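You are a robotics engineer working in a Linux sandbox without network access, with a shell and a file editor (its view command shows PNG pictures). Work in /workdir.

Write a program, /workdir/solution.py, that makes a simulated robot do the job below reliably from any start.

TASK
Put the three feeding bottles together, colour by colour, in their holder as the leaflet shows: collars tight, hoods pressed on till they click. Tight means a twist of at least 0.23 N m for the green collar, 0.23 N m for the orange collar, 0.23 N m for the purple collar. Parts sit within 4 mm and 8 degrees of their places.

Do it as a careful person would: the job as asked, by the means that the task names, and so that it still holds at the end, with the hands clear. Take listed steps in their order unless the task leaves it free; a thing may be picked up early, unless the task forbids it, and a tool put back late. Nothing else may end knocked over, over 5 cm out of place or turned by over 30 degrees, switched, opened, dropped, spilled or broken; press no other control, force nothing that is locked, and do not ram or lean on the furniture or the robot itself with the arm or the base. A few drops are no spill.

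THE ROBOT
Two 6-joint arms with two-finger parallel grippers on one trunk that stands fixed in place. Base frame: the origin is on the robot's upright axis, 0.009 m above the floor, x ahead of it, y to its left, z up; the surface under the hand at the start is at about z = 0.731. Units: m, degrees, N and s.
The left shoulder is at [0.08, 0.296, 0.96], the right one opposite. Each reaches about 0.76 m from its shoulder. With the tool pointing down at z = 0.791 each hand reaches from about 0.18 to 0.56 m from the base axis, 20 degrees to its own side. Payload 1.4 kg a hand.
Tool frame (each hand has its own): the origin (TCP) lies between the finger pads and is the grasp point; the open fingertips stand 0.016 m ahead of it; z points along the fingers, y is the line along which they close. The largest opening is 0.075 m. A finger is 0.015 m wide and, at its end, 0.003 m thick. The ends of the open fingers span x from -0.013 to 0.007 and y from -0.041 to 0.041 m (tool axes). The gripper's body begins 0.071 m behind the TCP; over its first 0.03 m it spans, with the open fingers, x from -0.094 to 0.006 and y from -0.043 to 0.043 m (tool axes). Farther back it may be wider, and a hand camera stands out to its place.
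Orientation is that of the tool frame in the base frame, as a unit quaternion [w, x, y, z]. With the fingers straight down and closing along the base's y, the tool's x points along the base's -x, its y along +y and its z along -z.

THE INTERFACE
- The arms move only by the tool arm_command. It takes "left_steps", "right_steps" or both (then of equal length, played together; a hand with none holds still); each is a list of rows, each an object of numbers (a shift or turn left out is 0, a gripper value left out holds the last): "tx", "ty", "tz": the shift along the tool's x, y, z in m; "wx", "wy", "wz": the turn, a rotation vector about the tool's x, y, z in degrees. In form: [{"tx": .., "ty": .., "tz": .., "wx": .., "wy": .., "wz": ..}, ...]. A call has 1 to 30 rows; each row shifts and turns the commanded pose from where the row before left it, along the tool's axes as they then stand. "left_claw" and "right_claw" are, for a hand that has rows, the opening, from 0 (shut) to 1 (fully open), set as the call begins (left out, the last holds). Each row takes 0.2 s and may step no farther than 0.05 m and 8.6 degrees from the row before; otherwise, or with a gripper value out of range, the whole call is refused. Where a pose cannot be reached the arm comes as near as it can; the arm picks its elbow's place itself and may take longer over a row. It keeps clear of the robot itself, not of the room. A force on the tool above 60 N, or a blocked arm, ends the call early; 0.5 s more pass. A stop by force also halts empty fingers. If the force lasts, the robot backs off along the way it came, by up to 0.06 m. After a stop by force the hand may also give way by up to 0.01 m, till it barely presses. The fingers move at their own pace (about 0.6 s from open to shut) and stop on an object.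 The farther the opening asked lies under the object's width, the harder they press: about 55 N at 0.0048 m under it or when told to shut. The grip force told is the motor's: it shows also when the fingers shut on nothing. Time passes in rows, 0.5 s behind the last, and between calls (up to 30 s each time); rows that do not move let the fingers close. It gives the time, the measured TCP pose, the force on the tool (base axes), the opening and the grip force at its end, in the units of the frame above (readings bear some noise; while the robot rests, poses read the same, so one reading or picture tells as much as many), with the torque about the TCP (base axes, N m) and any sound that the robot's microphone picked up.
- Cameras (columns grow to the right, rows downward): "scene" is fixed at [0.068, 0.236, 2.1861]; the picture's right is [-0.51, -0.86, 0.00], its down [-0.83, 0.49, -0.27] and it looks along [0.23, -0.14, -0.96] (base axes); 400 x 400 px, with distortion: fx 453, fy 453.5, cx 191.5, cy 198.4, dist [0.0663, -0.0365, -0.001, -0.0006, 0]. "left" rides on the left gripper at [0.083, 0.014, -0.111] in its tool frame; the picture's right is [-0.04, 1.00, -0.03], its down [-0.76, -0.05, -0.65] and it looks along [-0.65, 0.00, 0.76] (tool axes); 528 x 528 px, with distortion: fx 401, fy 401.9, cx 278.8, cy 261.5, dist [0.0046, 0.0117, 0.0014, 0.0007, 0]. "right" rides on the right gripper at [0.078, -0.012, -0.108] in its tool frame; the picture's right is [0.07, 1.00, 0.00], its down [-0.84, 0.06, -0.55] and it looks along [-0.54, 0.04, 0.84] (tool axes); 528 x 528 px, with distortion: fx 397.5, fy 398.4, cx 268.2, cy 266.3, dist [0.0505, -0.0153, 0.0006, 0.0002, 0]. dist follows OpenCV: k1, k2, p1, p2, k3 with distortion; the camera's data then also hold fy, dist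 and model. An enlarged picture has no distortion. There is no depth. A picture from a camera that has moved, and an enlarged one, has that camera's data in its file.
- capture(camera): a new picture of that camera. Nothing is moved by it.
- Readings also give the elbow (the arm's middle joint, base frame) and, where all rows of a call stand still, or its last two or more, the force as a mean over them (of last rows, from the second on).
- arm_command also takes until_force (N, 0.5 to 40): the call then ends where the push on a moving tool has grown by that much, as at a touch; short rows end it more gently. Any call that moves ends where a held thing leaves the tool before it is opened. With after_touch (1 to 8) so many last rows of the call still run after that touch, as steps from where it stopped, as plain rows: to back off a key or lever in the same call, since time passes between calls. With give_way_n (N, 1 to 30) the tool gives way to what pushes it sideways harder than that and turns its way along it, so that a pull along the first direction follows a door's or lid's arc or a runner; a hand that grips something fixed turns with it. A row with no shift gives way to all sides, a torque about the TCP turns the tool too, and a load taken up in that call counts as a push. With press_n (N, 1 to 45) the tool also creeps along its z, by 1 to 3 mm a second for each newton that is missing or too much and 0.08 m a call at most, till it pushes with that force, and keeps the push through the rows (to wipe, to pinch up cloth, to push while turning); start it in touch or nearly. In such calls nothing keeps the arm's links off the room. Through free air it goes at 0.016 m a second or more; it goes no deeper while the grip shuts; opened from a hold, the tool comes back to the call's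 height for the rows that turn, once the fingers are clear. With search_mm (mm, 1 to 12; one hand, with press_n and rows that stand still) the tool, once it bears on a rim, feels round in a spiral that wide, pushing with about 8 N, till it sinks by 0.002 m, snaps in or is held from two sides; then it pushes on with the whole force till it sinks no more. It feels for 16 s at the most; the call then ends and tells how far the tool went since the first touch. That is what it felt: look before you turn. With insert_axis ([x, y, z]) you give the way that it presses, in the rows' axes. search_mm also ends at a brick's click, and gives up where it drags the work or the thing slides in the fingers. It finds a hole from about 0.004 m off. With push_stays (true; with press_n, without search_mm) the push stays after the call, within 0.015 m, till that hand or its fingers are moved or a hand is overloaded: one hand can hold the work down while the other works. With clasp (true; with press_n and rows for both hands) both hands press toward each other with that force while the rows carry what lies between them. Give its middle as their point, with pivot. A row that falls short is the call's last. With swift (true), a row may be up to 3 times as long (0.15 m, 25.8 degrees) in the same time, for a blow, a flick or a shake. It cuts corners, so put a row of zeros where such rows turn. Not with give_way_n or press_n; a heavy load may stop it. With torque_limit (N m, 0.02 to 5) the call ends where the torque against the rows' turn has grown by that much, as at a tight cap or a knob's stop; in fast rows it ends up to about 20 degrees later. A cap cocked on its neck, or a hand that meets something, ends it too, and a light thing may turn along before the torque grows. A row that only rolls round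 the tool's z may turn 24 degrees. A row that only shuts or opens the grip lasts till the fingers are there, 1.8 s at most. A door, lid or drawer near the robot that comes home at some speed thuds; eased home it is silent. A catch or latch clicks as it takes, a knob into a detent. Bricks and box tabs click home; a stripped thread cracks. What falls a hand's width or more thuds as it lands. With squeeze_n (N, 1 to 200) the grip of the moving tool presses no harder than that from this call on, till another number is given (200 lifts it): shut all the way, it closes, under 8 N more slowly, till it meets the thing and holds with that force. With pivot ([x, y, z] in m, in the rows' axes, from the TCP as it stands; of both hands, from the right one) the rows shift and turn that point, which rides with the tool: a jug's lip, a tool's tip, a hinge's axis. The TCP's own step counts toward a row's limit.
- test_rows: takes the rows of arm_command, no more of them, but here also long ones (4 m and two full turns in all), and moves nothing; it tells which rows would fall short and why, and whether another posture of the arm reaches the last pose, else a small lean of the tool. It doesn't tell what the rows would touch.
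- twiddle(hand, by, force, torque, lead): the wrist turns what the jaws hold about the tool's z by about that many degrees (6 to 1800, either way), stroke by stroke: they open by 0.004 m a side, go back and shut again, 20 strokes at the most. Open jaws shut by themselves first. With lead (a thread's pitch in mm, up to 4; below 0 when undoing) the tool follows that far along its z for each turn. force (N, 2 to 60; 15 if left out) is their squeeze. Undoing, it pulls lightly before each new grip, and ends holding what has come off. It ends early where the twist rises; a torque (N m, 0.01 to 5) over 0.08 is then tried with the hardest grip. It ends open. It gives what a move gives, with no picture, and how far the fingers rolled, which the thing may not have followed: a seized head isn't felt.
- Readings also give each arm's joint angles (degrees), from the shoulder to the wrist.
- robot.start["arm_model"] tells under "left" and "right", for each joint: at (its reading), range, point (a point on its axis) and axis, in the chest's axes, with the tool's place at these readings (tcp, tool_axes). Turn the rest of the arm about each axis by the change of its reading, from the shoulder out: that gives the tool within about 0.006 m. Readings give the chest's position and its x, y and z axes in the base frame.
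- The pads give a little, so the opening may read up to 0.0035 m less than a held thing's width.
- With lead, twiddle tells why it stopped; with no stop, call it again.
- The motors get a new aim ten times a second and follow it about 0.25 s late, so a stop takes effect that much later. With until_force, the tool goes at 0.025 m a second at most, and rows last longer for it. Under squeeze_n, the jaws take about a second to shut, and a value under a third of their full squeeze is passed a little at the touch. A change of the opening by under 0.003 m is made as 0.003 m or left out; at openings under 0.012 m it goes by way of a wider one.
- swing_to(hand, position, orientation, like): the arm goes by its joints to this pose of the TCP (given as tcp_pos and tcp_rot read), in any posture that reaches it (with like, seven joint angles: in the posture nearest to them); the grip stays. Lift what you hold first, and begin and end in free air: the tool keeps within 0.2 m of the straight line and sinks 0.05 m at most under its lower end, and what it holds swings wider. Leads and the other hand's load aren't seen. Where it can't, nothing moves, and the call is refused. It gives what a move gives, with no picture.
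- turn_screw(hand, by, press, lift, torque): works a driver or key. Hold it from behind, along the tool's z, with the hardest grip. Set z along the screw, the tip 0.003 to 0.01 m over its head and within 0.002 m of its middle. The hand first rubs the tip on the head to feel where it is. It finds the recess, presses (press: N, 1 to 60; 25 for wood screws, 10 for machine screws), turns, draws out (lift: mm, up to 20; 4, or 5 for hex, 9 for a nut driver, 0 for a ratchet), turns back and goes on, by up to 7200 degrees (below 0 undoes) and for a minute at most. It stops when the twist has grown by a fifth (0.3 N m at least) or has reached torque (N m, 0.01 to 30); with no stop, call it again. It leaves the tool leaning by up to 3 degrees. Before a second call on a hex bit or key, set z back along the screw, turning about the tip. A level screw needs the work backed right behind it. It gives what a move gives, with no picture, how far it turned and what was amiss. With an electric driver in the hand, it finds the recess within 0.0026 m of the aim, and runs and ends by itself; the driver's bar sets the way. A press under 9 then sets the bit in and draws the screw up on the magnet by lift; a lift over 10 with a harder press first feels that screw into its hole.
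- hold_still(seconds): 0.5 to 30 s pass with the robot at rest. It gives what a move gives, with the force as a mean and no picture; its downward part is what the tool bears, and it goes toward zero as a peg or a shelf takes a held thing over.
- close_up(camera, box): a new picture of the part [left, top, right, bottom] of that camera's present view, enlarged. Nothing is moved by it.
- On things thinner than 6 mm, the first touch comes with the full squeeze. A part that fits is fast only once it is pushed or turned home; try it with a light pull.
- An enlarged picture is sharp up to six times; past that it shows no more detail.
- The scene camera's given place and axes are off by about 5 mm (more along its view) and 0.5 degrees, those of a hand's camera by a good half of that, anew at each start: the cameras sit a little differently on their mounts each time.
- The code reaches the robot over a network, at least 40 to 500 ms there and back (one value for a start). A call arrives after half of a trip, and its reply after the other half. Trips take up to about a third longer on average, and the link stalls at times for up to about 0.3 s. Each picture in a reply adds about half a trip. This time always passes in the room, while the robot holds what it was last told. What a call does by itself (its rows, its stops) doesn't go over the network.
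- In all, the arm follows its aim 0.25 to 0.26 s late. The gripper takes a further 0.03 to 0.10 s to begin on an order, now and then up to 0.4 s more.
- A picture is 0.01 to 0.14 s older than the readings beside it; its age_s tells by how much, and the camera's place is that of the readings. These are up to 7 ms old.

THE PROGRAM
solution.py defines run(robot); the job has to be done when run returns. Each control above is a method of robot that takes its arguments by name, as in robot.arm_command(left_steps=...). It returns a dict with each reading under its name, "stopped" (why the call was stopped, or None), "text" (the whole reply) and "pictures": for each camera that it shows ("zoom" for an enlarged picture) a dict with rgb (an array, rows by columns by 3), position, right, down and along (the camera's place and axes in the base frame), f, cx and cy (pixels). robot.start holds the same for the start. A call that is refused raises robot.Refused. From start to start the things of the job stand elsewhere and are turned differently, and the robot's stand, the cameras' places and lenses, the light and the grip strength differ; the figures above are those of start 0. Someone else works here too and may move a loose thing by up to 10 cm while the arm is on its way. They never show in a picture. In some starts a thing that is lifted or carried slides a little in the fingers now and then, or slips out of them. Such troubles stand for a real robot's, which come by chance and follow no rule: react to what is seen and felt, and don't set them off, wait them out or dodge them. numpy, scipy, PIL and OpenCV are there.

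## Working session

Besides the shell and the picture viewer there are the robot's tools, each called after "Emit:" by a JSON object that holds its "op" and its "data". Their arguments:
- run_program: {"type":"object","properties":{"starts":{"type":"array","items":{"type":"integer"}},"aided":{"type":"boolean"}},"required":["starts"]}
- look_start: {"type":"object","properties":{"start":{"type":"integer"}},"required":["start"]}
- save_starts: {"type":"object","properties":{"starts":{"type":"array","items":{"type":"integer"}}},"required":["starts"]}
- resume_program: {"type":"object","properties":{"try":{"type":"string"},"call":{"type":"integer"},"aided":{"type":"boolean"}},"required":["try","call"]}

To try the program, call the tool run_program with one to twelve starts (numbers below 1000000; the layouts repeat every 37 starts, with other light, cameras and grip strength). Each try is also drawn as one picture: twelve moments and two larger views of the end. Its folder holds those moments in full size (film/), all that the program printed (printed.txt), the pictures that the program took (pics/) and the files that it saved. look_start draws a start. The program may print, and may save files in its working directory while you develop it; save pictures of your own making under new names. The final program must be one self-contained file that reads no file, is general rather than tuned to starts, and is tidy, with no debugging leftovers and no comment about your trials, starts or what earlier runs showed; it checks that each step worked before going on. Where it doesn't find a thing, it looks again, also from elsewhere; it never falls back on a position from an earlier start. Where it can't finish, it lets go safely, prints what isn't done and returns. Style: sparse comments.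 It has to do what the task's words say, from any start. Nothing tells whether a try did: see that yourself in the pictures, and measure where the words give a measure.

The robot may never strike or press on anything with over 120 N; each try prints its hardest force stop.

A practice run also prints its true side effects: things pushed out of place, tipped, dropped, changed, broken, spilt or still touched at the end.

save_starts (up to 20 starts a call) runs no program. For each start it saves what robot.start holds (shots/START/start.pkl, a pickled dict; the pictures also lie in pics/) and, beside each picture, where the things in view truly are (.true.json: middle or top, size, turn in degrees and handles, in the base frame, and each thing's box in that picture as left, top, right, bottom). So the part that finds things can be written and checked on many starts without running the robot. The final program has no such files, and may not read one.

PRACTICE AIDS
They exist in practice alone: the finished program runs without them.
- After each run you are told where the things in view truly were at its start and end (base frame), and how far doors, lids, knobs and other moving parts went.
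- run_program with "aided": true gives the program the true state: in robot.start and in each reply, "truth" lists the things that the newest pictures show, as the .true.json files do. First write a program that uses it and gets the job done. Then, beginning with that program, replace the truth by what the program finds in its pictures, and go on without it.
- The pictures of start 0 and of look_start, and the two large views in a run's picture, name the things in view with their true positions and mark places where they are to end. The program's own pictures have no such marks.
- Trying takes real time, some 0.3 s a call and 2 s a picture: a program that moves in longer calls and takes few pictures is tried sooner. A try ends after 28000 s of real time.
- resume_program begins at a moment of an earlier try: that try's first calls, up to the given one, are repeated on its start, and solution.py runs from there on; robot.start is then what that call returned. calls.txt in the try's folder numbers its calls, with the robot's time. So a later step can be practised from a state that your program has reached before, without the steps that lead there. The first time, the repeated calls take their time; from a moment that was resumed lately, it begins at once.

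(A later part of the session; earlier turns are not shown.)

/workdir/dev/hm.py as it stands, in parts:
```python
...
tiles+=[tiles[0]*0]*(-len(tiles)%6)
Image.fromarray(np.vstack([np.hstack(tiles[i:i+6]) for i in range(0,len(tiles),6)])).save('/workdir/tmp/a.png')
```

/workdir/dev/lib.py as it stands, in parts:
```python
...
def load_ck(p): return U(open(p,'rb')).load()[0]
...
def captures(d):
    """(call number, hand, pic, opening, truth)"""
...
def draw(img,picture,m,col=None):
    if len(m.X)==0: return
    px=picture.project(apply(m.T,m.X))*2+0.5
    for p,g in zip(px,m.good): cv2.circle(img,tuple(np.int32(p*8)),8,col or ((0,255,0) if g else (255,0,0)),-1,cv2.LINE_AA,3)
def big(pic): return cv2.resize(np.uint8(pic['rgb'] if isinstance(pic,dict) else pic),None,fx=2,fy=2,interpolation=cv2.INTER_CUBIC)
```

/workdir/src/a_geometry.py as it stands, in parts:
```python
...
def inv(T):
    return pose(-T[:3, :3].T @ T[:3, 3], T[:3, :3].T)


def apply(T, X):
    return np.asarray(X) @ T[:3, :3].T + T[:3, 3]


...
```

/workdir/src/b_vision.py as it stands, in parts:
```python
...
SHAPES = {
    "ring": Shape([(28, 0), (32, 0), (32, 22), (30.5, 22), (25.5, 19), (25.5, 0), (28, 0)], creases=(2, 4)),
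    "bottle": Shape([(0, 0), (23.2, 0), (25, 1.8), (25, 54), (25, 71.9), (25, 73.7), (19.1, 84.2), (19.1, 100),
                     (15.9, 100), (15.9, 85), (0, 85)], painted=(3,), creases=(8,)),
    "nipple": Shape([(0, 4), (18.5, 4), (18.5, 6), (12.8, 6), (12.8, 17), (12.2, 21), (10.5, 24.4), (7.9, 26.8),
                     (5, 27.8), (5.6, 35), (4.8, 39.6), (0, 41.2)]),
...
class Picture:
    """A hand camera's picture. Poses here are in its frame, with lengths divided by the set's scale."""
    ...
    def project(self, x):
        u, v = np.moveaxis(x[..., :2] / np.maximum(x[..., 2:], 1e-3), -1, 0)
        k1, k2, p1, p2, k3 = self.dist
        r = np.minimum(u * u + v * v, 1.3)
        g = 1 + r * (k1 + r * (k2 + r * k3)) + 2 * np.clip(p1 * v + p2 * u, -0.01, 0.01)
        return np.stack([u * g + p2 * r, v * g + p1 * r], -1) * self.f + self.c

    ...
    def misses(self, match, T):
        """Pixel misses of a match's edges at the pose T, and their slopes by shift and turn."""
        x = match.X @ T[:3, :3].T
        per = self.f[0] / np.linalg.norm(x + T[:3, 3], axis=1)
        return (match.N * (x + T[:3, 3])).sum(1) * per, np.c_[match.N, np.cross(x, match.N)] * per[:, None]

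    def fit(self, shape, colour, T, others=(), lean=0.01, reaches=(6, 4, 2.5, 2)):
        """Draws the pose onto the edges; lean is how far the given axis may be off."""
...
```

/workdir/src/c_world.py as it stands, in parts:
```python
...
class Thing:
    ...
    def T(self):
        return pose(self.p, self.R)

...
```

Emit:
{"op": "run_program", "data": {"starts": [12,7,19,20,36,0], "aided": true}}

```text
start 12: the program ran to its end; ended at 254 s after 120 calls; force stops 0; side effects: none; picture: runs/024_start12/film.png
truly, at the start (base frame, m): bottle holder middle [0.424, 0.044, 0.758], turned -78.0 degrees; green feeding bottle middle [0.379, 0.325, 0.799], turned -20.0 degrees; silicone nipple middle [0.251, 0.362, 0.768], turned -174.0 degrees; orange feeding bottle middle [0.425, 0.27, 0.799], turned -177.0 degrees; silicone nipple middle [0.277, 0.304, 0.768], turned -50.0 degrees; purple feeding bottle middle [0.411, 0.402, 0.799], turned 100.0 degrees; silicone nipple middle [0.293, 0.244, 0.768], turned 34.0 degrees; green collar middle [0.372, -0.281, 0.756], turned 0.0 degrees; green hood middle [0.513, -0.268, 0.77], turned -101.0 degrees; orange collar middle [0.413, -0.357, 0.756], turned -156.0 degrees; orange hood middle [0.484, -0.21, 0.77], turned 122.0 degrees; purple collar middle [0.391, -0.19, 0.756], turned 71.0 degrees; purple hood middle [0.525, -0.347, 0.77], turned 175.0 degrees; bottle tray middle [0.343, 0.328, 0.748], turned -81.0 degrees; collar tray middle [0.451, -0.28, 0.748], turned -85.0 degrees
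truly, at the end (base frame, m): bottle holder middle [0.424, 0.044, 0.758], turned -78.0 degrees; green feeding bottle middle [0.406, 0.126, 0.804], turned -31.0 degrees; silicone nipple middle [0.251, 0.362, 0.768], turned -174.0 degrees; orange feeding bottle middle [0.424, 0.044, 0.804], turned 152.0 degrees; silicone nipple middle [0.277, 0.304, 0.768], turned -50.0 degrees; purple feeding bottle middle [0.409, 0.4, 0.799], turned 98.0 degrees; silicone nipple middle [0.293, 0.244, 0.768], turned 34.0 degrees; green collar middle [0.372, -0.281, 0.756], turned 0.0 degrees; green hood middle [0.513, -0.268, 0.77], turned -101.0 degrees; orange collar middle [0.413, -0.357, 0.756], turned -156.0 degrees; orange hood middle [0.484, -0.21, 0.77], turned 122.0 degrees; purple collar middle [0.391, -0.19, 0.756], turned 71.0 degrees; purple hood middle [0.525, -0.347, 0.77], turned 175.0 degrees; bottle set leaflet middle [0.695, 0.065, 0.875], turned -84.0 degrees; collar tray middle [0.451, -0.28, 0.748], turned -85.0 degrees; bottle tray middle [0.343, 0.328, 0.748], turned -81.0 degrees
the left arm was stopped (stopped in row 6 (left hand): the held thing left the tool; the commanded pose is now the measured one)
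the place for the purple bottle isn't where it was
CRASH

start 7: the program ran to its end; ended at 238 s after 112 calls; force stops 0; side effects: feed bottle purple is still touched; picture: runs/024_start7/film.png
truly, at the start (base frame, m): bottle holder middle [0.452, -0.059, 0.763], turned -98.0 degrees; green feeding bottle middle [0.539, 0.27, 0.801], turned 75.0 degrees; silicone nipple middle [0.385, 0.312, 0.773], turned 25.0 degrees; orange feeding bottle middle [0.518, 0.15, 0.801], turned -167.0 degrees; silicone nipple middle [0.383, 0.253, 0.773], turned -53.0 degrees; purple feeding bottle middle [0.499, 0.224, 0.801], turned -34.0 degrees; silicone nipple middle [0.365, 0.194, 0.773], turned 93.0 degrees; green collar middle [0.305, -0.397, 0.763], turned 100.0 degrees; green hood middle [0.413, -0.443, 0.775], turned 98.0 degrees; orange collar middle [0.343, -0.333, 0.763], turned -178.0 degrees; orange hood middle [0.43, -0.297, 0.775], turned -37.0 degrees; purple collar middle [0.323, -0.28, 0.763], turned -113.0 degrees; purple hood middle [0.421, -0.36, 0.775], turned -74.0 degrees; collar tray middle [0.378, -0.358, 0.756], turned -99.0 degrees; bottle tray middle [0.457, 0.238, 0.756], turned -98.0 degrees
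truly, at the end (base frame, m): bottle holder middle [0.451, -0.059, 0.763], turned -98.0 degrees; green feeding bottle middle [0.461, 0.016, 0.805], turned 33.0 degrees; silicone nipple middle [0.385, 0.312, 0.773], turned 25.0 degrees; orange feeding bottle middle [0.452, -0.058, 0.805], turned 167.0 degrees; silicone nipple middle [0.383, 0.253, 0.773], turned -53.0 degrees; purple feeding bottle middle [0.437, -0.131, 0.838], turned -72.0 degrees; silicone nipple middle [0.365, 0.194, 0.773], turned 93.0 degrees; green collar middle [0.305, -0.397, 0.763], turned 100.0 degrees; green hood middle [0.413, -0.443, 0.775], turned 98.0 degrees; orange collar middle [0.343, -0.333, 0.763], turned -178.0 degrees; orange hood middle [0.43, -0.297, 0.775], turned -37.0 degrees; purple collar middle [0.323, -0.28, 0.763], turned -113.0 degrees; purple hood middle [0.421, -0.36, 0.775], turned -74.0 degrees; collar tray middle [0.378, -0.358, 0.756], turned -99.0 degrees; bottle set leaflet middle [0.715, -0.094, 0.882], turned -100.0 degrees; bottle tray middle [0.457, 0.238, 0.756], turned -98.0 degrees
the place for the purple bottle isn't where it was
the place for the purple bottle isn't where it was
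CRASH

start 19: the program ran to its end; ended at 117 s after 69 calls; force stops 0; side effects: none; picture: runs/024_start19/film.png
truly, at the start (base frame, m): bottle holder middle [0.594, -0.107, 0.746], turned -93.0 degrees; green feeding bottle middle [0.687, 0.084, 0.788], turned -99.0 degrees; silicone nipple middle [0.515, 0.295, 0.757], turned 101.0 degrees; orange feeding bottle middle [0.686, 0.235, 0.788], turned -4.0 degrees; silicone nipple middle [0.5, 0.209, 0.757], turned -18.0 degrees; purple feeding bottle middle [0.594, 0.172, 0.788], turned 142.0 degrees; silicone nipple middle [0.478, 0.112, 0.757], turned -18.0 degrees; green collar middle [0.402, -0.35, 0.745], turned -29.0 degrees; green hood middle [0.532, -0.39, 0.759], turned 109.0 degrees; orange collar middle [0.423, -0.42, 0.745], turned -137.0 degrees; orange hood middle [0.562, -0.323, 0.759], turned -32.0 degrees; purple collar middle [0.442, -0.483, 0.745], turned 90.0 degrees; purple hood middle [0.556, -0.48, 0.759], turned -179.0 degrees; collar tray middle [0.496, -0.407, 0.737], turned -83.0 degrees
truly, at the end (base frame, m): bottle holder middle [0.594, -0.107, 0.746], turned -93.0 degrees; green feeding bottle middle [0.687, 0.084, 0.788], turned -99.0 degrees; silicone nipple middle [0.515, 0.295, 0.757], turned 101.0 degrees; orange feeding bottle middle [0.686, 0.235, 0.788], turned -4.0 degrees; silicone nipple middle [0.5, 0.209, 0.757], turned -18.0 degrees; purple feeding bottle middle [0.594, 0.172, 0.788], turned 142.0 degrees; silicone nipple middle [0.478, 0.112, 0.757], turned -18.0 degrees; green collar middle [0.402, -0.35, 0.745], turned -29.0 degrees; green hood middle [0.532, -0.39, 0.759], turned 109.0 degrees; orange collar middle [0.423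, -0.42, 0.745], turned -137.0 degrees; orange hood middle [0.562, -0.323, 0.759], turned -32.0 degrees; purple collar middle [0.442, -0.483, 0.745], turned 90.0 degrees; purple hood middle [0.556, -0.48, 0.759], turned -179.0 degrees; bottle tray middle [0.582, 0.188, 0.737], turned -98.0 degrees; bottle set leaflet middle [0.828, -0.142, 0.863], turned -101.0 degrees
the green bottle isn't where it was
the green bottle isn't where it was
CRASH

start 20: the program ran to its end; ended at 192 s after 105 calls; force stops 0; side effects: none; picture: runs/024_start20/film.png
truly, at the start (base frame, m): bottle holder middle [0.525, 0.218, 0.751], turned -74.0 degrees; green feeding bottle middle [0.498, 0.6, 0.789], turned 129.0 degrees; silicone nipple middle [0.32, 0.571, 0.76], turned -2.0 degrees; orange feeding bottle middle [0.511, 0.45, 0.789], turned 165.0 degrees; silicone nipple middle [0.316, 0.473, 0.76], turned -170.0 degrees; purple feeding bottle middle [0.422, 0.53, 0.789], turned -130.0 degrees; silicone nipple middle [0.336, 0.425, 0.76], turned 41.0 degrees; green collar middle [0.47, -0.098, 0.749], turned 3.0 degrees; green hood middle [0.644, -0.114, 0.762], turned -175.0 degrees; orange collar middle [0.46, -0.006, 0.749], turned 9.0 degrees; orange hood middle [0.587, -0.058, 0.762], turned 100.0 degrees; purple collar middle [0.511, -0.156, 0.749], turned -166.0 degrees; purple hood middle [0.579, 0.022, 0.762], turned -15.0 degrees; bottle tray middle [0.397, 0.513, 0.742], turned -76.0 degrees; collar tray middle [0.55, -0.067, 0.742], turned -77.0 degrees
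truly, at the end (base frame, m): bottle holder middle [0.525, 0.218, 0.751], turned -74.0 degrees; green feeding bottle middle [0.505, 0.292, 0.793], turned 93.0 degrees; silicone nipple middle [0.32, 0.571, 0.76], turned -2.0 degrees; orange feeding bottle middle [0.411, 0.348, 0.766], turned 29.0 degrees; silicone nipple middle [0.316, 0.473, 0.76], turned -170.0 degrees; purple feeding bottle middle [0.422, 0.53, 0.789], turned -130.0 degrees; silicone nipple middle [0.336, 0.425, 0.76], turned 41.0 degrees; green collar middle [0.47, -0.098, 0.749], turned 3.0 degrees; green hood middle [0.644, -0.114, 0.762], turned -175.0 degrees; orange collar middle [0.46, -0.006, 0.749], turned 9.0 degrees; orange hood middle [0.587, -0.058, 0.762], turned 100.0 degrees; purple collar middle [0.511, -0.156, 0.749], turned -166.0 degrees; purple hood middle [0.579, 0.022, 0.762], turned -15.0 degrees; bottle set leaflet middle [0.762, 0.275, 0.868], turned -75.0 degrees; collar tray middle [0.55, -0.067, 0.742], turned -77.0 degrees; bottle tray middle [0.397, 0.513, 0.742], turned -76.0 degrees
the orange bottle isn't where it was
the orange bottle isn't where it was
CRASH

start 36: the program ran to its end; ended at 523 s after 215 calls; force stops 0; side effects: feed collar green is still touched; picture: runs/024_start36/film.png
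truly, at the start (base frame, m): bottle holder middle [0.423, 0.018, 0.757], turned -92.0 degrees; green feeding bottle middle [0.463, 0.273, 0.799], turned -126.0 degrees; silicone nipple middle [0.258, 0.354, 0.768], turned -79.0 degrees; orange feeding bottle middle [0.401, 0.432, 0.799], turned 132.0 degrees; silicone nipple middle [0.27, 0.295, 0.768], turned -164.0 degrees; purple feeding bottle middle [0.379, 0.333, 0.799], turned -60.0 degrees; silicone nipple middle [0.28, 0.239, 0.768], turned -17.0 degrees; green collar middle [0.383, -0.218, 0.756], turned 29.0 degrees; green hood middle [0.514, -0.339, 0.77], turned 18.0 degrees; orange collar middle [0.408, -0.285, 0.756], turned -5.0 degrees; orange hood middle [0.507, -0.273, 0.77], turned 52.0 degrees; purple collar middle [0.42, -0.38, 0.756], turned 133.0 degrees; purple hood middle [0.518, -0.195, 0.77], turned -178.0 degrees; bottle tray middle [0.337, 0.321, 0.748], turned -77.0 degrees; collar tray middle [0.461, -0.285, 0.748], turned -79.0 degrees; bottle set leaflet middle [0.691, 0.114, 0.874], turned -78.0 degrees
truly, at the end (base frame, m): bottle holder middle [0.423, 0.019, 0.757], turned -92.0 degrees; green feeding bottle middle [0.426, 0.101, 0.803], turned -150.0 degrees; silicone nipple middle [0.426, 0.101, 0.874], turned -162.0 degrees; orange feeding bottle middle [0.422, 0.019, 0.803], turned 73.0 degrees; silicone nipple middle [0.422, 0.019, 0.874], turned 91.0 degrees; purple feeding bottle middle [0.42, -0.065, 0.803], turned -100.0 degrees; silicone nipple middle [0.42, -0.064, 0.874], turned -46.0 degrees; green collar middle [0.425, 0.099, 0.924], turned 102.0 degrees; green hood middle [0.514, -0.339, 0.77], turned 18.0 degrees; orange collar middle [0.408, -0.285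, 0.756], turned -5.0 degrees; orange hood middle [0.507, -0.273, 0.77], turned 52.0 degrees; purple collar middle [0.42, -0.38, 0.756], turned 133.0 degrees; purple hood middle [0.518, -0.195, 0.77], turned -178.0 degrees; bottle set leaflet middle [0.691, 0.114, 0.874], turned -78.0 degrees; bottle tray middle [0.337, 0.321, 0.748], turned -77.0 degrees; collar tray middle [0.461, -0.285, 0.748], turned -79.0 degrees
the nipple wasn't gripped right
the place for the green collar isn't where it was
the place for the green collar isn't where it was
CRASH

start 0: the program ran to its end; ended at 202 s after 102 calls; force stops 0; side effects: none; picture: runs/024_start0/film.png
truly, at the start (base frame, m): bottle holder middle [0.517, 0.093, 0.745], turned -88.0 degrees; green feeding bottle middle [0.55, 0.33, 0.783], turned -170.0 degrees; silicone nipple middle [0.382, 0.472, 0.755], turned 176.0 degrees; orange feeding bottle middle [0.479, 0.389, 0.783], turned -61.0 degrees; silicone nipple middle [0.366, 0.4, 0.755], turned -50.0 degrees; purple feeding bottle middle [0.544, 0.473, 0.783], turned -148.0 degrees; silicone nipple middle [0.366, 0.315, 0.755], turned -128.0 degrees; green collar middle [0.406, -0.123, 0.744], turned -13.0 degrees; green hood middle [0.535, -0.091, 0.757], turned -111.0 degrees; orange collar middle [0.436, -0.244, 0.744], turned 16.0 degrees; orange hood middle [0.536, -0.239, 0.757], turned 161.0 degrees; purple collar middle [0.403, -0.193, 0.744], turned -82.0 degrees; purple hood middle [0.527, -0.162, 0.757], turned -125.0 degrees; bottle tray middle [0.461, 0.395, 0.737], turned -85.0 degrees; collar tray middle [0.476, -0.187, 0.737], turned -88.0 degrees
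truly, at the end (base frame, m): bottle holder middle [0.515, 0.093, 0.745], turned -88.0 degrees; green feeding bottle middle [0.512, 0.168, 0.787], turned 169.0 degrees; silicone nipple middle [0.382, 0.472, 0.755], turned 176.0 degrees; orange feeding bottle middle [0.514, 0.093, 0.787], turned -88.0 degrees; silicone nipple middle [0.366, 0.4, 0.755], turned -50.0 degrees; purple feeding bottle middle [0.544, 0.473, 0.783], turned -148.0 degrees; silicone nipple middle [0.366, 0.315, 0.755], turned -128.0 degrees; green collar middle [0.406, -0.123, 0.744], turned -13.0 degrees; green hood middle [0.535, -0.091, 0.757], turned -111.0 degrees; orange collar middle [0.436, -0.244, 0.744], turned 16.0 degrees; orange hood middle [0.536, -0.239, 0.757], turned 161.0 degrees; purple collar middle [0.403, -0.193, 0.744], turned -82.0 degrees; purple hood middle [0.527, -0.162, 0.757], turned -125.0 degrees; collar tray middle [0.476, -0.187, 0.737], turned -88.0 degrees; bottle set leaflet middle [0.776, 0.089, 0.863], turned -92.0 degrees; bottle tray middle [0.461, 0.395, 0.737], turned -85.0 degrees
the purple bottle isn't where it was
the purple bottle isn't where it was
CRASH
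```

```bash
cd /workdir; for d in runs/024_*; do echo "== $d"; grep -E "TROUBLE|CHECKPOINT|Error|cpu|>>" $d/log.txt | cut -c1-200; done
```

```text
== runs/024_start0
[49 76.5] CHECKPOINT survey
[98 195.7] TROUBLE the purple bottle isn't where it was
[98 195.7] CHECKPOINT trouble
[102 201.2] TROUBLE the purple bottle isn't where it was
[102 201.2] CHECKPOINT trouble
[102 201.2] cpu 13.9731
== runs/024_start12
[59 97.5] CHECKPOINT survey
[115 242.3] >> arm_command stopped in row 6 (left hand): the held thing left the tool; the commanded pose is now the measured one ['stopped in row 6 (left hand): the held thing left the tool; the comm
[116 243.3] TROUBLE the left arm was stopped (stopped in row 6 (left hand): the held thing left the tool; the commanded pose is now the measured one)
[116 243.3] CHECKPOINT trouble
[120 253.0] TROUBLE the place for the purple bottle isn't where it was
[120 253.0] CHECKPOINT trouble
[120 253.0] cpu 15.0309
== runs/024_start19
[61 100.8] CHECKPOINT survey
[65 110.0] TROUBLE the green bottle isn't where it was
[65 110.0] CHECKPOINT trouble
[69 116.0] TROUBLE the green bottle isn't where it was
[69 116.0] CHECKPOINT trouble
[69 116.0] cpu 13.6952
== runs/024_start20
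[73 115.0] CHECKPOINT survey
[101 185.1] TROUBLE the orange bottle isn't where it was
[101 185.1] CHECKPOINT trouble
[105 191.0] TROUBLE the orange bottle isn't where it was
[105 191.0] CHECKPOINT trouble
[105 191.0] cpu 18.2613
== runs/024_start36
[47 78.0] CHECKPOINT survey
[115 257.1] CHECKPOINT bottle
[173 419.7] TROUBLE the nipple wasn't gripped right
[173 419.7] CHECKPOINT trouble
[197 481.8] CHECKPOINT nipple
[211 517.2] TROUBLE the place for the green collar isn't where it was
[211 517.2] CHECKPOINT trouble
[215 522.7] TROUBLE the place for the green collar isn't where it was
[215 522.7] CHECKPOINT trouble
[215 522.7] cpu 18.0328
== runs/024_start7
[48 78.3] CHECKPOINT survey
[108 232.5] TROUBLE the place for the purple bottle isn't where it was
[108 232.5] CHECKPOINT trouble
[112 237.9] TROUBLE the place for the purple bottle isn't where it was
[112 237.9] CHECKPOINT trouble
[112 237.9] cpu 12.5818
```

```bash
cd /workdir && cat > T <<'E'
#!/bin/bash
# ./T run from to
./L $1 | awk -v a=$2 -v b=$3 '{n=substr($1,2)+0} n>=a && n<=b' | grep -v "${4:-settle}" | cut -c1-${W:-190}
E
chmod +x T; ./T 024_start20 92 105; echo; ./T 024_start12 108 120; echo;  ./T 024_start19 61 69 | tail -8; echo; ./T 024_start0 94 102; echo; ./T 024_start7 104 108; echo; ./T 024_start36 206 211
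```

```text
[93 170.2] push 0 err [-0.089 0.341 -0.305] [0.2 -0. 0.1] gap 0.015 F [0. -0.9 3.4] M [0.02 -0.03 0.] open 36.9 29.2
[97 178.7] view pr:1.00!0.1 or:0.59/0.2 gr:0.76/0.3 ob:0.15!0.5 gb:0.84/0.2 [-0.05 0.03 -0.01 -0.04 0.05 -0.06]
[97 178.7] misfit green bottle 0.9595 0.8475 [-0.015 -0.101 0.277] [-0.1 -0.143 0.]
[97 178.7] plan orange bottle 0.3867
[97 178.7] hover left orange bottle [0.482 0.218 0.741] 0.0 [-11.1 40.6 81.5 49.1 -0.3 -0.4]
[101 185.1] view pr:0.71/0.3 or:0.82/0.3 gr:0.64/0.3 ob:0.17!1.0 ph:0.79/0.2 oh:0.98/0.2 gh:0.85/0.2 gb:0.84/0.2 [0.16 0.02 0.01 0.03 0.03 -0.05]
[101 185.1] TROUBLE the orange bottle isnt where it was
[101 185.1] CHECKPOINT trouble
[101 185.1] plan orange bottle 0.3596
[101 185.1] hover left orange bottle [0.482 0.218 0.741] 0.0 [-11.1 40.6 81.5 49. -0.3 -0.3]
[105 191.0] view pr:0.68/0.2 or:0.82/0.3 gr:0.65/0.2 ob:0.18!1.0 ph:0.73/0.2 oh:0.98/0.3 gh:0.84/0.2 gb:0.84/0.2 [0.11 -0.01 0. 0.03 0.06 -0.03]
[105 191.0] TROUBLE the orange bottle isnt where it was
[105 191.0] CHECKPOINT trouble
[105 191.0] Traceback (most recent call last):
[105 191.0] cpu 18.2613

[110 229.7] view pb:0.91/0.2 [0.01 0.05 0.01 -0.04 -0.01 0.]
[113 239.6] shut 0.0408 gap 0.002 F [-0.1 0.4 2.1] M [-0.02 -0.03 0.01] open 40.0 31.9
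[114 239.6] T bottle [0.412, 0.402] z0.746 yaw99.0 tilt1 
[115 242.3] >> arm_command stopped in row 6 (left hand): the held thing left the tool; the commanded pose is now the measured one [stopped in row 6 (left hand): the held thing left the tool;
[116 243.3] TROUBLE the left arm was stopped (stopped in row 6 (left hand): the held thing left the tool; the commanded pose is now the measured one)
[116 243.3] CHECKPOINT trouble
[116 243.3] hover left purple bottle [0.445 -0.045 0.751] 0.0 [-40.9 46.4 69.1 43.2 1.1 -0.9]
[117 243.3] tight route -0.0043
[120 253.0] view oh:0.75/0.2 pc:0.88/0.2 ph:0.58/0.2 gh:0.60!0.5 [-0.06 -0.01 0.01 -0.01 0. -0.04]
[120 253.0] T bottle [0.409, 0.4] z0.746 yaw98.0 tilt0 
[120 253.0] held purple bottle None 0.5336 0.6643 [1.46 -0.48 -1.89] [0.409 0.69 -0.194]
[120 253.0] held purple bottle purple 0.0 0.6643 [0.51 -1.3 -1.59] [0.851 0.102 -0.404]
[120 253.0] TROUBLE the place for the purple bottle isnt where it was
[120 253.0] CHECKPOINT trouble
[120 253.0] Traceback (most recent call last):
[120 253.0] cpu 15.0309

[65 110.0] CHECKPOINT trouble
[65 110.0] plan green bottle 3.0625
[65 110.0] hover right green bottle [0.541 0.013 0.739] 0.0 [34.7 47.4 72.9 18.6 1.3 -2.9]
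[69 116.0] view gr:0.82/0.1 ob:0.87/0.4 pb:0.87/0.4 gb:0.08!0.8 [0.19 0.08 -0.01 -0.07 0.04 0.03]
[69 116.0] TROUBLE the green bottle isnt where it was
[69 116.0] CHECKPOINT trouble
[69 116.0] Traceback (most recent call last):
[69 116.0] cpu 13.6952

[94 189.6] view pr:0.68/0.2 gr:0.74!0.1 pb:0.08!0.4 or:0.87/0.2 gb:0.54/0.2 ob:0.88/0.2 [-0.1 0.09 -0.02 -0.15 0.09 -0.01]
[94 189.6] misfit orange bottle 0.9617 0.8514 [0.262 -0.194 0.021] [-0.139 -0.206 0.]
[94 189.6] plan purple bottle 1.9225
[94 189.6] hover left purple bottle [0.463 0.05 0.737] 0.36 [-34.2 39. 86.9 31.7 12.9 27.8]
[98 195.7] view pr:0.91/0.3 gr:0.68/0.2 pb:0.06!0.9 or:0.94/0.2 gh:0.95/0.9 gb:0.69/0.2 ob:0.92/0.3 [-0.05 0.01 -0.04 -0.11 -0.04 -0.06]
[98 195.7] TROUBLE the purple bottle isnt where it was
[98 195.7] CHECKPOINT trouble
[98 195.7] plan purple bottle 1.9225
[98 195.7] hover left purple bottle [0.463 0.05 0.738] 0.36 [-34.2 38.9 87.1 31.6 12.9 27.9]
[102 201.2] view pr:0.88/0.2 gr:0.68/0.2 pb:0.06!0.8 or:0.94/0.2 gh:0.94/0.8 gb:0.74/0.2 ob:0.94/0.3 [-0.05 -0.02 -0.03 -0.08 -0.05 -0.01]
[102 201.2] TROUBLE the purple bottle isnt where it was
[102 201.2] CHECKPOINT trouble
[102 201.2] Traceback (most recent call last):
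[102 201.2] cpu 13.9731

[104 223.6] hover left purple bottle [0.445 -0.131 0.758] 0.0 [-48.2 49.4 66.4 28.2 -1.9 2.1]
[105 223.6] tight route -0.0041
[108 232.5] view gh:0.52!0.3 ph:0.62/1.5 oh:0.79/0.2 [0.04 -0.02 -0. -0. -0.05 0.01]
[108 232.5] T bottle [0.439, -0.133] z0.791 yaw-72.0 tilt1 
[108 232.5] held purple bottle None 0.9857 0.7122 [-0.066 -0.848 -0.006] [0.368 0.125 -0.257]
[108 232.5] held purple bottle purple 0.917 0.7122 [-0.075 -0.855 0.005] [0.372 0.122 -0.259]
[108 232.5] TROUBLE the place for the purple bottle isnt where it was
[108 232.5] CHECKPOINT trouble
[108 232.5] hover left purple bottle [0.445 -0.131 0.758] 0.0 [-48.2 49.3 66.7 27.9 -1.9 2.1]

[206 503.9] T collar [0.383, -0.218] z0.746 yaw29.0 tilt0 
[207 507.9] hover right green collar [0.427 0.098 0.85] 0.0 [48. 44.6 69.9 33.8 0.6 1.6]
[211 517.2] view gb:0.50!0.4 [0. 0. 0. 0. 0. 0.]
[211 517.2] T collar [0.424, 0.1] z0.912 yaw102.0 tilt0 
[211 517.2] held green collar None 0.9326 0.7528 [0.664 -0.176 -0.112] [0.085 0.261 -0.049]
[211 517.2] held green collar green 0.583 0.7528 [0.633 -0.239 -0.093] [0.171 0.216 -0.098]
[211 517.2] TROUBLE the place for the green collar isnt where it was
[211 517.2] CHECKPOINT trouble
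[211 517.2] hover right green collar [0.427 0.098 0.85] 0.0 [48.1 44.5 70.2 33.4 0.6 1.6]
```

```bash
cd /workdir && cat > dev/pm.py <<'E'
# pm.py cols run:call ...
from lib import *
cols=int(sys.argv[1]); tiles=[]; C={}
for a in sys.argv[2:]:
    d,ns=a.split(':')
    if d not in C: C[d]={c[0]:c for c in captures(d)[1]}
    for n in ns.split(','):
        for k in ([k for k in C[d] if int(n.split('-')[0])<=k<=int(n.split('-')[-1])]):
            im=C[d][k][2]['rgb'].copy(); im=cv2.resize(im,(400,400),interpolation=cv2.INTER_AREA); cv2.putText(im,f'{d} {k}',(4,392),0,.55,(255,255,0),1); tiles.append(im)
tiles+=[tiles[0]*0]*(-len(tiles)%cols)
Image.fromarray(np.vstack([np.hstack(tiles[i:i+cols]) for i in range(0,len(tiles),cols)])).save('/workdir/tmp/a.png')
E
cd dev; python3 pm.py 4 024_start20:97,101 024_start12:114 024_start19:65 024_start0:98 024_start7:108 024_start36:211,215
```

```text
(no output)
```

View /workdir/tmp/a.png

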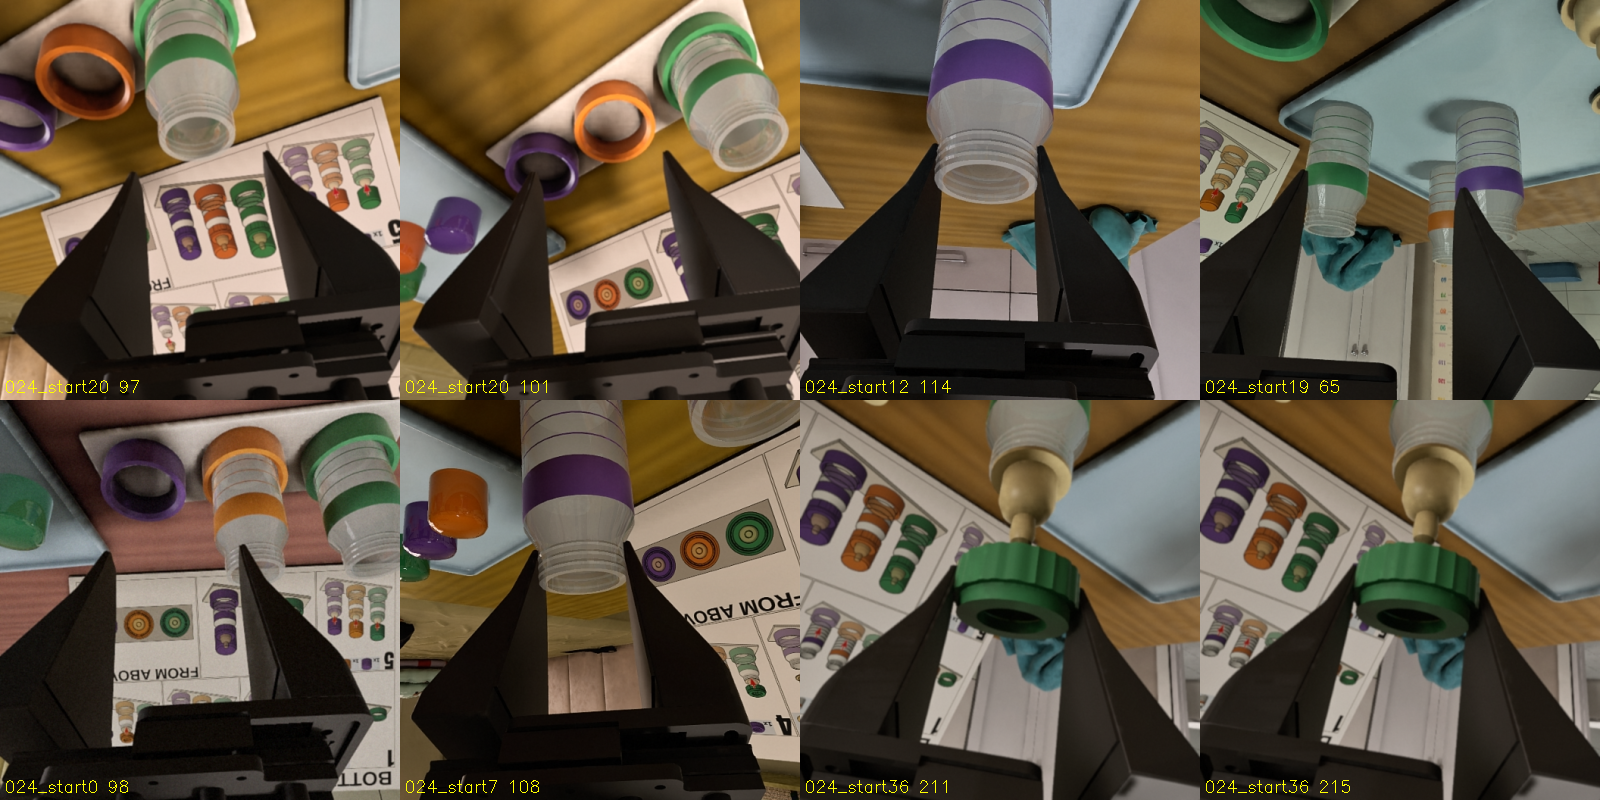

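```bash
cd /workdir && ./T 024_start36 116 197 'settle\|   T\|hover\|plan' | cut -c1-150; grep -h adopt runs/024_*/log.txt | grep -E "bottle|ring" | awk '{print $4,$5,$(NF-1),$NF}' | sort | tr '\n' ';'
cat > dev/edge_stats.py <<'E'
from lib import *
from collections import defaultdict
S=defaultdict(list)
for d in sys.argv[1:]:
    f=sorted(glob.glob(f'{d}/ck_*.pkl'),key=lambda f:int(f.split('ck_')[1].split('_')[0]))[-1]
    c=load_ck(f)
    for v in c.world.views:
        for t,m in v.matches.items():
            if np.linalg.norm(m.T[:3,3])>0.3 or m.quality<.55: continue
            r=v.picture.misses(m,m.T)[0]; x=apply(m.T,m.X); out=np.sign((m.N*(x-apply(m.T,t.shape.middle))).sum(1))
            eye=inv(m.T)[:3,3]; near=(m.X[:,:2]@eye[:2])>0
            for (at,a),g,ri,xi,n in zip(m.idx,m.good,-r*out,x,near): S[t.kind,(f'{at:.0f}'+'fn'[int(n)]) if at==int(at) else f'{int(at)}-'].append((g,ri*np.linalg.norm(xi)/400*1000))
for k in SHAPES:
    print(k,' '.join(f'{j}:{len(v)},{np.mean(v,0)[0]:.2f},{np.median(v,0)[1]:+.2f} ' for (kk,j),v in sorted(S.items()) if kk==k and len(v)>30))
E
cd dev; echo; python3 edge_stats.py ../runs/024_*
```

```text
[119 267.7] view cn:0.97/0.3 cn:0.82/0.4 [0.06 0.01 0.02 0.03 0. 0.01]
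[122 278.7] shut 0.0272 gap 0.002 F [0.3 0.6 0.5] M [-0.02 -0.02 0.01] open 22.2 14.7
[123 278.7] T nipple [0.258, 0.354] z0.746 yaw-79.0 tilt0 nipple [0.27, 0.295] z0.746 yaw-164.0 tilt0 nipple [0.28, 0.239] z0.746 yaw-17.0 tilt0 
[128 291.8] view gr:0.65/0.3 or:0.92/0.2 pr:0.89/0.4 oh:0.93!0.2 ph:0.71/0.3 gb:0.66/0.3 ob:0.84/0.2 pb:0.90/0.2 [-0.06 0.01 -0.04 -0.04 0. 0.02]
[128 291.8] T nipple [0.426, 0.1] z0.876 yaw-162.0 tilt0 nipple [0.27, 0.295] z0.746 yaw-164.0 tilt0 nipple [0.28, 0.239] z0.746 yaw-17.0 tilt0 
[128 291.8] held nipple None 0.5882 0.6163 [-0.282 0.436 0.326] [0.208 0.396 -0.037]
[128 291.8] held nipple cream 0.2294 0.6163 [-0.29 0.407 0.27] [-0.149 -0.011 0.026]
[133 309.0] push 0 err [-0.311 -0.411 -0.577] [-0.2 -0. 0.] gap 0.008 F [-1.1 0.2 0.7] M [-0.01 -0.05 0.01] open 20.6 10.3
[137 317.6] view gr:0.67/0.2 or:0.94/0.2 pr:0.89/0.3 oh:0.94/0.2 ph:0.69/0.3 ob:0.86/0.2 pb:0.79/0.2 gb:0.60/0.3 [0.09 0.02 -0.03 -0.06 0.02 0.06]
[137 317.6] misfit nipple 0.9 1.0 [-1.35 0.8 1.48] [-0.106 -0.322 0.]
[141 328.2] view cn:0.89/0.3 cn:0.89/0.3 [0.01 0. 0.01 0.02 -0.02 0.01]
[145 342.5] shut 0.0272 gap 0.002 F [-0.4 -0.1 1.6] M [0. -0.01 0.01] open 21.8 17.1
[146 342.5] T nipple [0.426, 0.101] z0.852 yaw-162.0 tilt0 nipple [0.27, 0.295] z0.745 yaw-163.0 tilt0 nipple [0.28, 0.239] z0.746 yaw-17.0 tilt0 
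[151 356.9] view gr:0.89!0.1 or:0.91/0.2 pr:0.65/0.4 oh:0.75/0.2 oc:0.92/0.2 gc:0.97/0.2 ph:0.66/0.5 gh:0.57/0.2 ob:0.88/0.2 pb:0.83/0.2 gb:0.28!0.4 [
[151 356.9] T nipple [0.426, 0.101] z0.852 yaw-162.0 tilt0 nipple [0.423, 0.02] z0.878 yaw91.0 tilt0 nipple [0.28, 0.239] z0.746 yaw-17.0 tilt0 
[151 356.9] held nipple None 0.6923 0.6163 [-0.83 0.99 1.92] [-0.895 0.184 0.239]
[151 356.9] held nipple cream 0.3966 0.6163 [-1.19 0.8 2.15] [-0.479 0.025 0.128]
[156 374.6] push 0 err [-0.73 0.9 -1.95] [0.1 0.1 0.1] gap 0.010 F [0.5 0.4 1.9] M [0.02 0.06 0.01] open 21.1 9.9
[160 383.3] view gr:1.00!0.0 or:0.87/0.2 pr:0.67/0.3 oh:0.95/0.9 oc:0.95/0.2 gc:0.96/0.2 ph:0.78!0.2 gh:0.91/1.5 pb:0.79/0.2 gb:0.00!0.3 ob:0.83/0.3 [
[160 383.3] misfit nipple 0.9815 1.0 [-0.71 1.11 1.04] [-0.192 -0.331 0.]
[167 402.1] view cn:0.81/0.3 [-0.04 0. -0. -0.01 -0.02 0.01]
[172 418.4] shut 0.0272 gap 0.006 F [-0.1 -0.8 0.] M [0. -0.04 -0.01] open 32.0 6.7
[173 419.7] TROUBLE the nipple wasnt gripped right
[173 419.7] CHECKPOINT trouble
[177 425.3] view cn:0.89/0.3 [-0.18 0.04 0.02 0.03 -0.06 0.02]
[182 442.5] shut 0.0272 gap 0.005 F [-0.1 -1.6 0.] M [0. 0.02 -0.02] open 21.0 16.1
[183 442.5] T nipple [0.426, 0.101] z0.852 yaw-162.0 tilt0 nipple [0.422, 0.019] z0.852 yaw91.0 tilt0 nipple [0.276, 0.242] z0.746 yaw-11.0 tilt0 
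[188 455.4] view gr:0.81!0.1 or:0.85/0.2 pr:0.62!0.0 pb:0.82/0.2 gb:0.66!0.2 ob:0.81/0.5 [0.03 0.05 -0.01 -0.06 0.03 -0.02]
[188 455.4] T nipple [0.426, 0.101] z0.852 yaw-162.0 tilt0 nipple [0.422, 0.019] z0.852 yaw91.0 tilt0 nipple [0.42, -0.063] z0.878 yaw-46.0 tilt0 
[188 455.4] held nipple None 0.375 0.6154 [-0.26 0.53 1.08] [-0.915 0.197 0.521]
[188 455.4] held nipple cream 0.0966 0.6404 [3.51 -0.38 -3.26] [-0.011 0.036 0.006]
[193 472.7] push 0 err [-0.771 0.789 0.] [-0. 0. 0.2] gap 0.018 F [0.2 -0.6 1.5] M [0.01 0.02 0.02] open 20.6 11.2
[197 481.8] view gr:0.67!0.1 or:0.96/0.2 gb:0.81!0.2 ob:0.83/0.5 pb:0.75/0.4 [0.01 0.04 -0.01 -0.04 0.01 -0.02]
[197 481.8] misfit nipple 0.8795 1.0 [-0.254 0.687 0.56] [0.326 0.358 -0.]
[197 481.8] CHECKPOINT nipple
green bottle 0.7126 0.7926;green bottle 0.7509 0.7909;green bottle 0.8294 0.9094;green bottle 0.8401 0.8801;green bottle 0.8429 0.8829;green bottle 0.8991 0.9791;green ring 0.7745 0.8145;green ring 0.8144 0.8544;green ring 0.8546 0.8946;green ring 0.8916 0.9316;green ring 0.9129 0.9529;green ring 0.9375 1.0175;orange bottle 0.6817 0.7617;orange bottle 0.813 0.853;orange bottle 0.8317 0.8717;orange bottle 0.8508 0.8908;orange bottle 0.8704 0.9104;orange bottle 0.8973 0.9373;orange ring 0.7593 0.7993;orange ring 0.797 0.837;orange ring 0.8407 0.8807;orange ring 0.9339 1.0139;orange ring 0.9342 0.9742;orange ring 0.9487 0.9887;purple bottle 0.7318 0.7718;purple bottle 0.7446 0.7846;purple bottle 0.8137 0.8537;purple bottle 0.8249 0.8649;purple bottle 0.8489 0.8889;purple bottle 0.8513 0.8913;purple ring 0.7344 0.7744;purple ring 0.8511 0.8911;purple ring 0.8978 0.9378;purple ring 0.899 0.939;purple ring 0.922 0.962;purple ring 0.9309 0.9709;
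ring 1-:1280,0.80,-0.08  1n:2014,0.75,-0.05  2f:2186,0.88,+0.02  2n:2728,0.97,+0.01  4f:1459,0.98,-0.04  4n:2293,0.95,+0.01  5f:1314,0.63,+0.05  5n:34,0.82,+0.20 
bottle 2-:1804,0.92,+0.03  2n:281,0.96,-0.12  3-:716,0.47,-0.03  3n:1348,0.90,-0.04  4-:90,1.00,+0.21  4n:1452,0.86,+0.02  5-:148,0.86,+0.07  5f:500,0.96,+0.06  5n:208,0.98,+0.05  6-:632,0.96,+0.24  7f:1105,0.97,-0.03  7n:159,0.98,-0.04  8f:946,0.95,+0.01  8n:1056,0.96,+0.02 
nipple 1-:31,0.94,+0.10  10f:110,0.94,-0.09  1n:308,0.91,-0.03  2f:337,0.94,+0.02  2n:40,0.93,+0.04  3-:183,0.88,-0.03  4-:74,0.92,+0.17  4f:42,0.90,+0.09  4n:34,0.88,-0.05  5f:150,0.92,-0.09  6f:31,0.77,+0.00  8-:111,0.93,-0.04  9-:72,0.83,+0.09 
collar 1-:202,0.96,+0.11  1n:323,0.83,-0.05  2f:513,0.98,-0.03  2n:76,0.93,+0.07  3-:66,1.00,-0.04  4f:578,0.95,-0.02  4n:425,0.99,+0.00  5f:361,0.99,-0.01  5n:270,0.95,+0.01  6f:347,0.82,+0.09 
hood 1-:173,0.80,-0.09  1n:165,0.80,-0.03  3f:35,1.00,-0.04  4f:89,0.93,+0.01 
```

```bash
cd /workdir && ./T 024_start36 167 173 xx | cut -c1-150; cat > dev/hv.py <<'E'
from lib import *
def kept(d):
    caps={c[0]:c for c in captures(d)[1]}
    for n,kind,colour,T,mount,s,cast,tool in pickle.load(open(f'/workdir/runs/{d}/kept.pkl','rb')):
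        _,h,pic,op,tr=caps[n]; P=Picture(pic,mount,op,cast); S=inv(mount)@T; S[:3,3]/=s
        yield n,kind,colour,T,mount,s,P,S,pic,op
if __name__=='__main__':
    tiles=[]
    for d in sys.argv[2:]:
        for n,kind,colour,T,mount,s,P,S,pic,op in kept(d):
            if kind!=sys.argv[1]: continue
            m=P.fit(SHAPES[kind],None,S,lean=.05); im=big(np.clip(255*(pic['rgb']/255.)**.6,0,255)); draw(im,P,m)
            cs,_=cv2.findContours(cv2.resize(P.free,None,fx=2,fy=2),cv2.RETR_LIST,cv2.CHAIN_APPROX_NONE); cv2.drawContours(im,cs,-1,(0,0,255),1)
            c=np.int32(P.project(apply(S,SHAPES[kind].middle))*2); im=im[c[1]-200:c[1]+200,c[0]-170:c[0]+170].copy(); cv2.putText(im,f'{d[-2:]} {n} {m.quality:.2f}',(4,14),0,.5,(255,255,0),1); tiles.append(im)
    tiles+=[tiles[0]*0]*(-len(tiles)%6)
    Image.fromarray(np.vstack([np.hstack(tiles[i:i+6]) for i in range(0,len(tiles),6)])).save('/workdir/tmp/a.png')
E
cd dev; python3 hv.py nipple 024_start36
```

```text
[167 402.1] view cn:0.81/0.3 [-0.04 0. -0. -0.01 -0.02 0.01]
[169 410.4] settle [1.52 1.36 0.47] [-0.04 0.58 -0.96 0.63 -0.15 0.14]
[170 413.4] settle [-0.8 -2.4 -6.3] [0.02 0.91 -0.3 0.43 -0.15 0.06]
[171 416.4] settle [-1.63 -0.36 -2.5] [0.13 0.36 0.53 -0.46 -0.07 -0.03]
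[172 418.4] shut 0.0272 gap 0.006 F [-0.1 -0.8 0.] M [0. -0.04 -0.01] open 32.0 6.7
[173 419.7] TROUBLE the nipple wasnt gripped right
[173 419.7] CHECKPOINT trouble
[173 419.7] plan nipple 2.25
[173 419.7] hover right nipple [0.281 0.238 0.746] 0.0 [68.5 62.1 59. 26.8 0.6 1.4]
```

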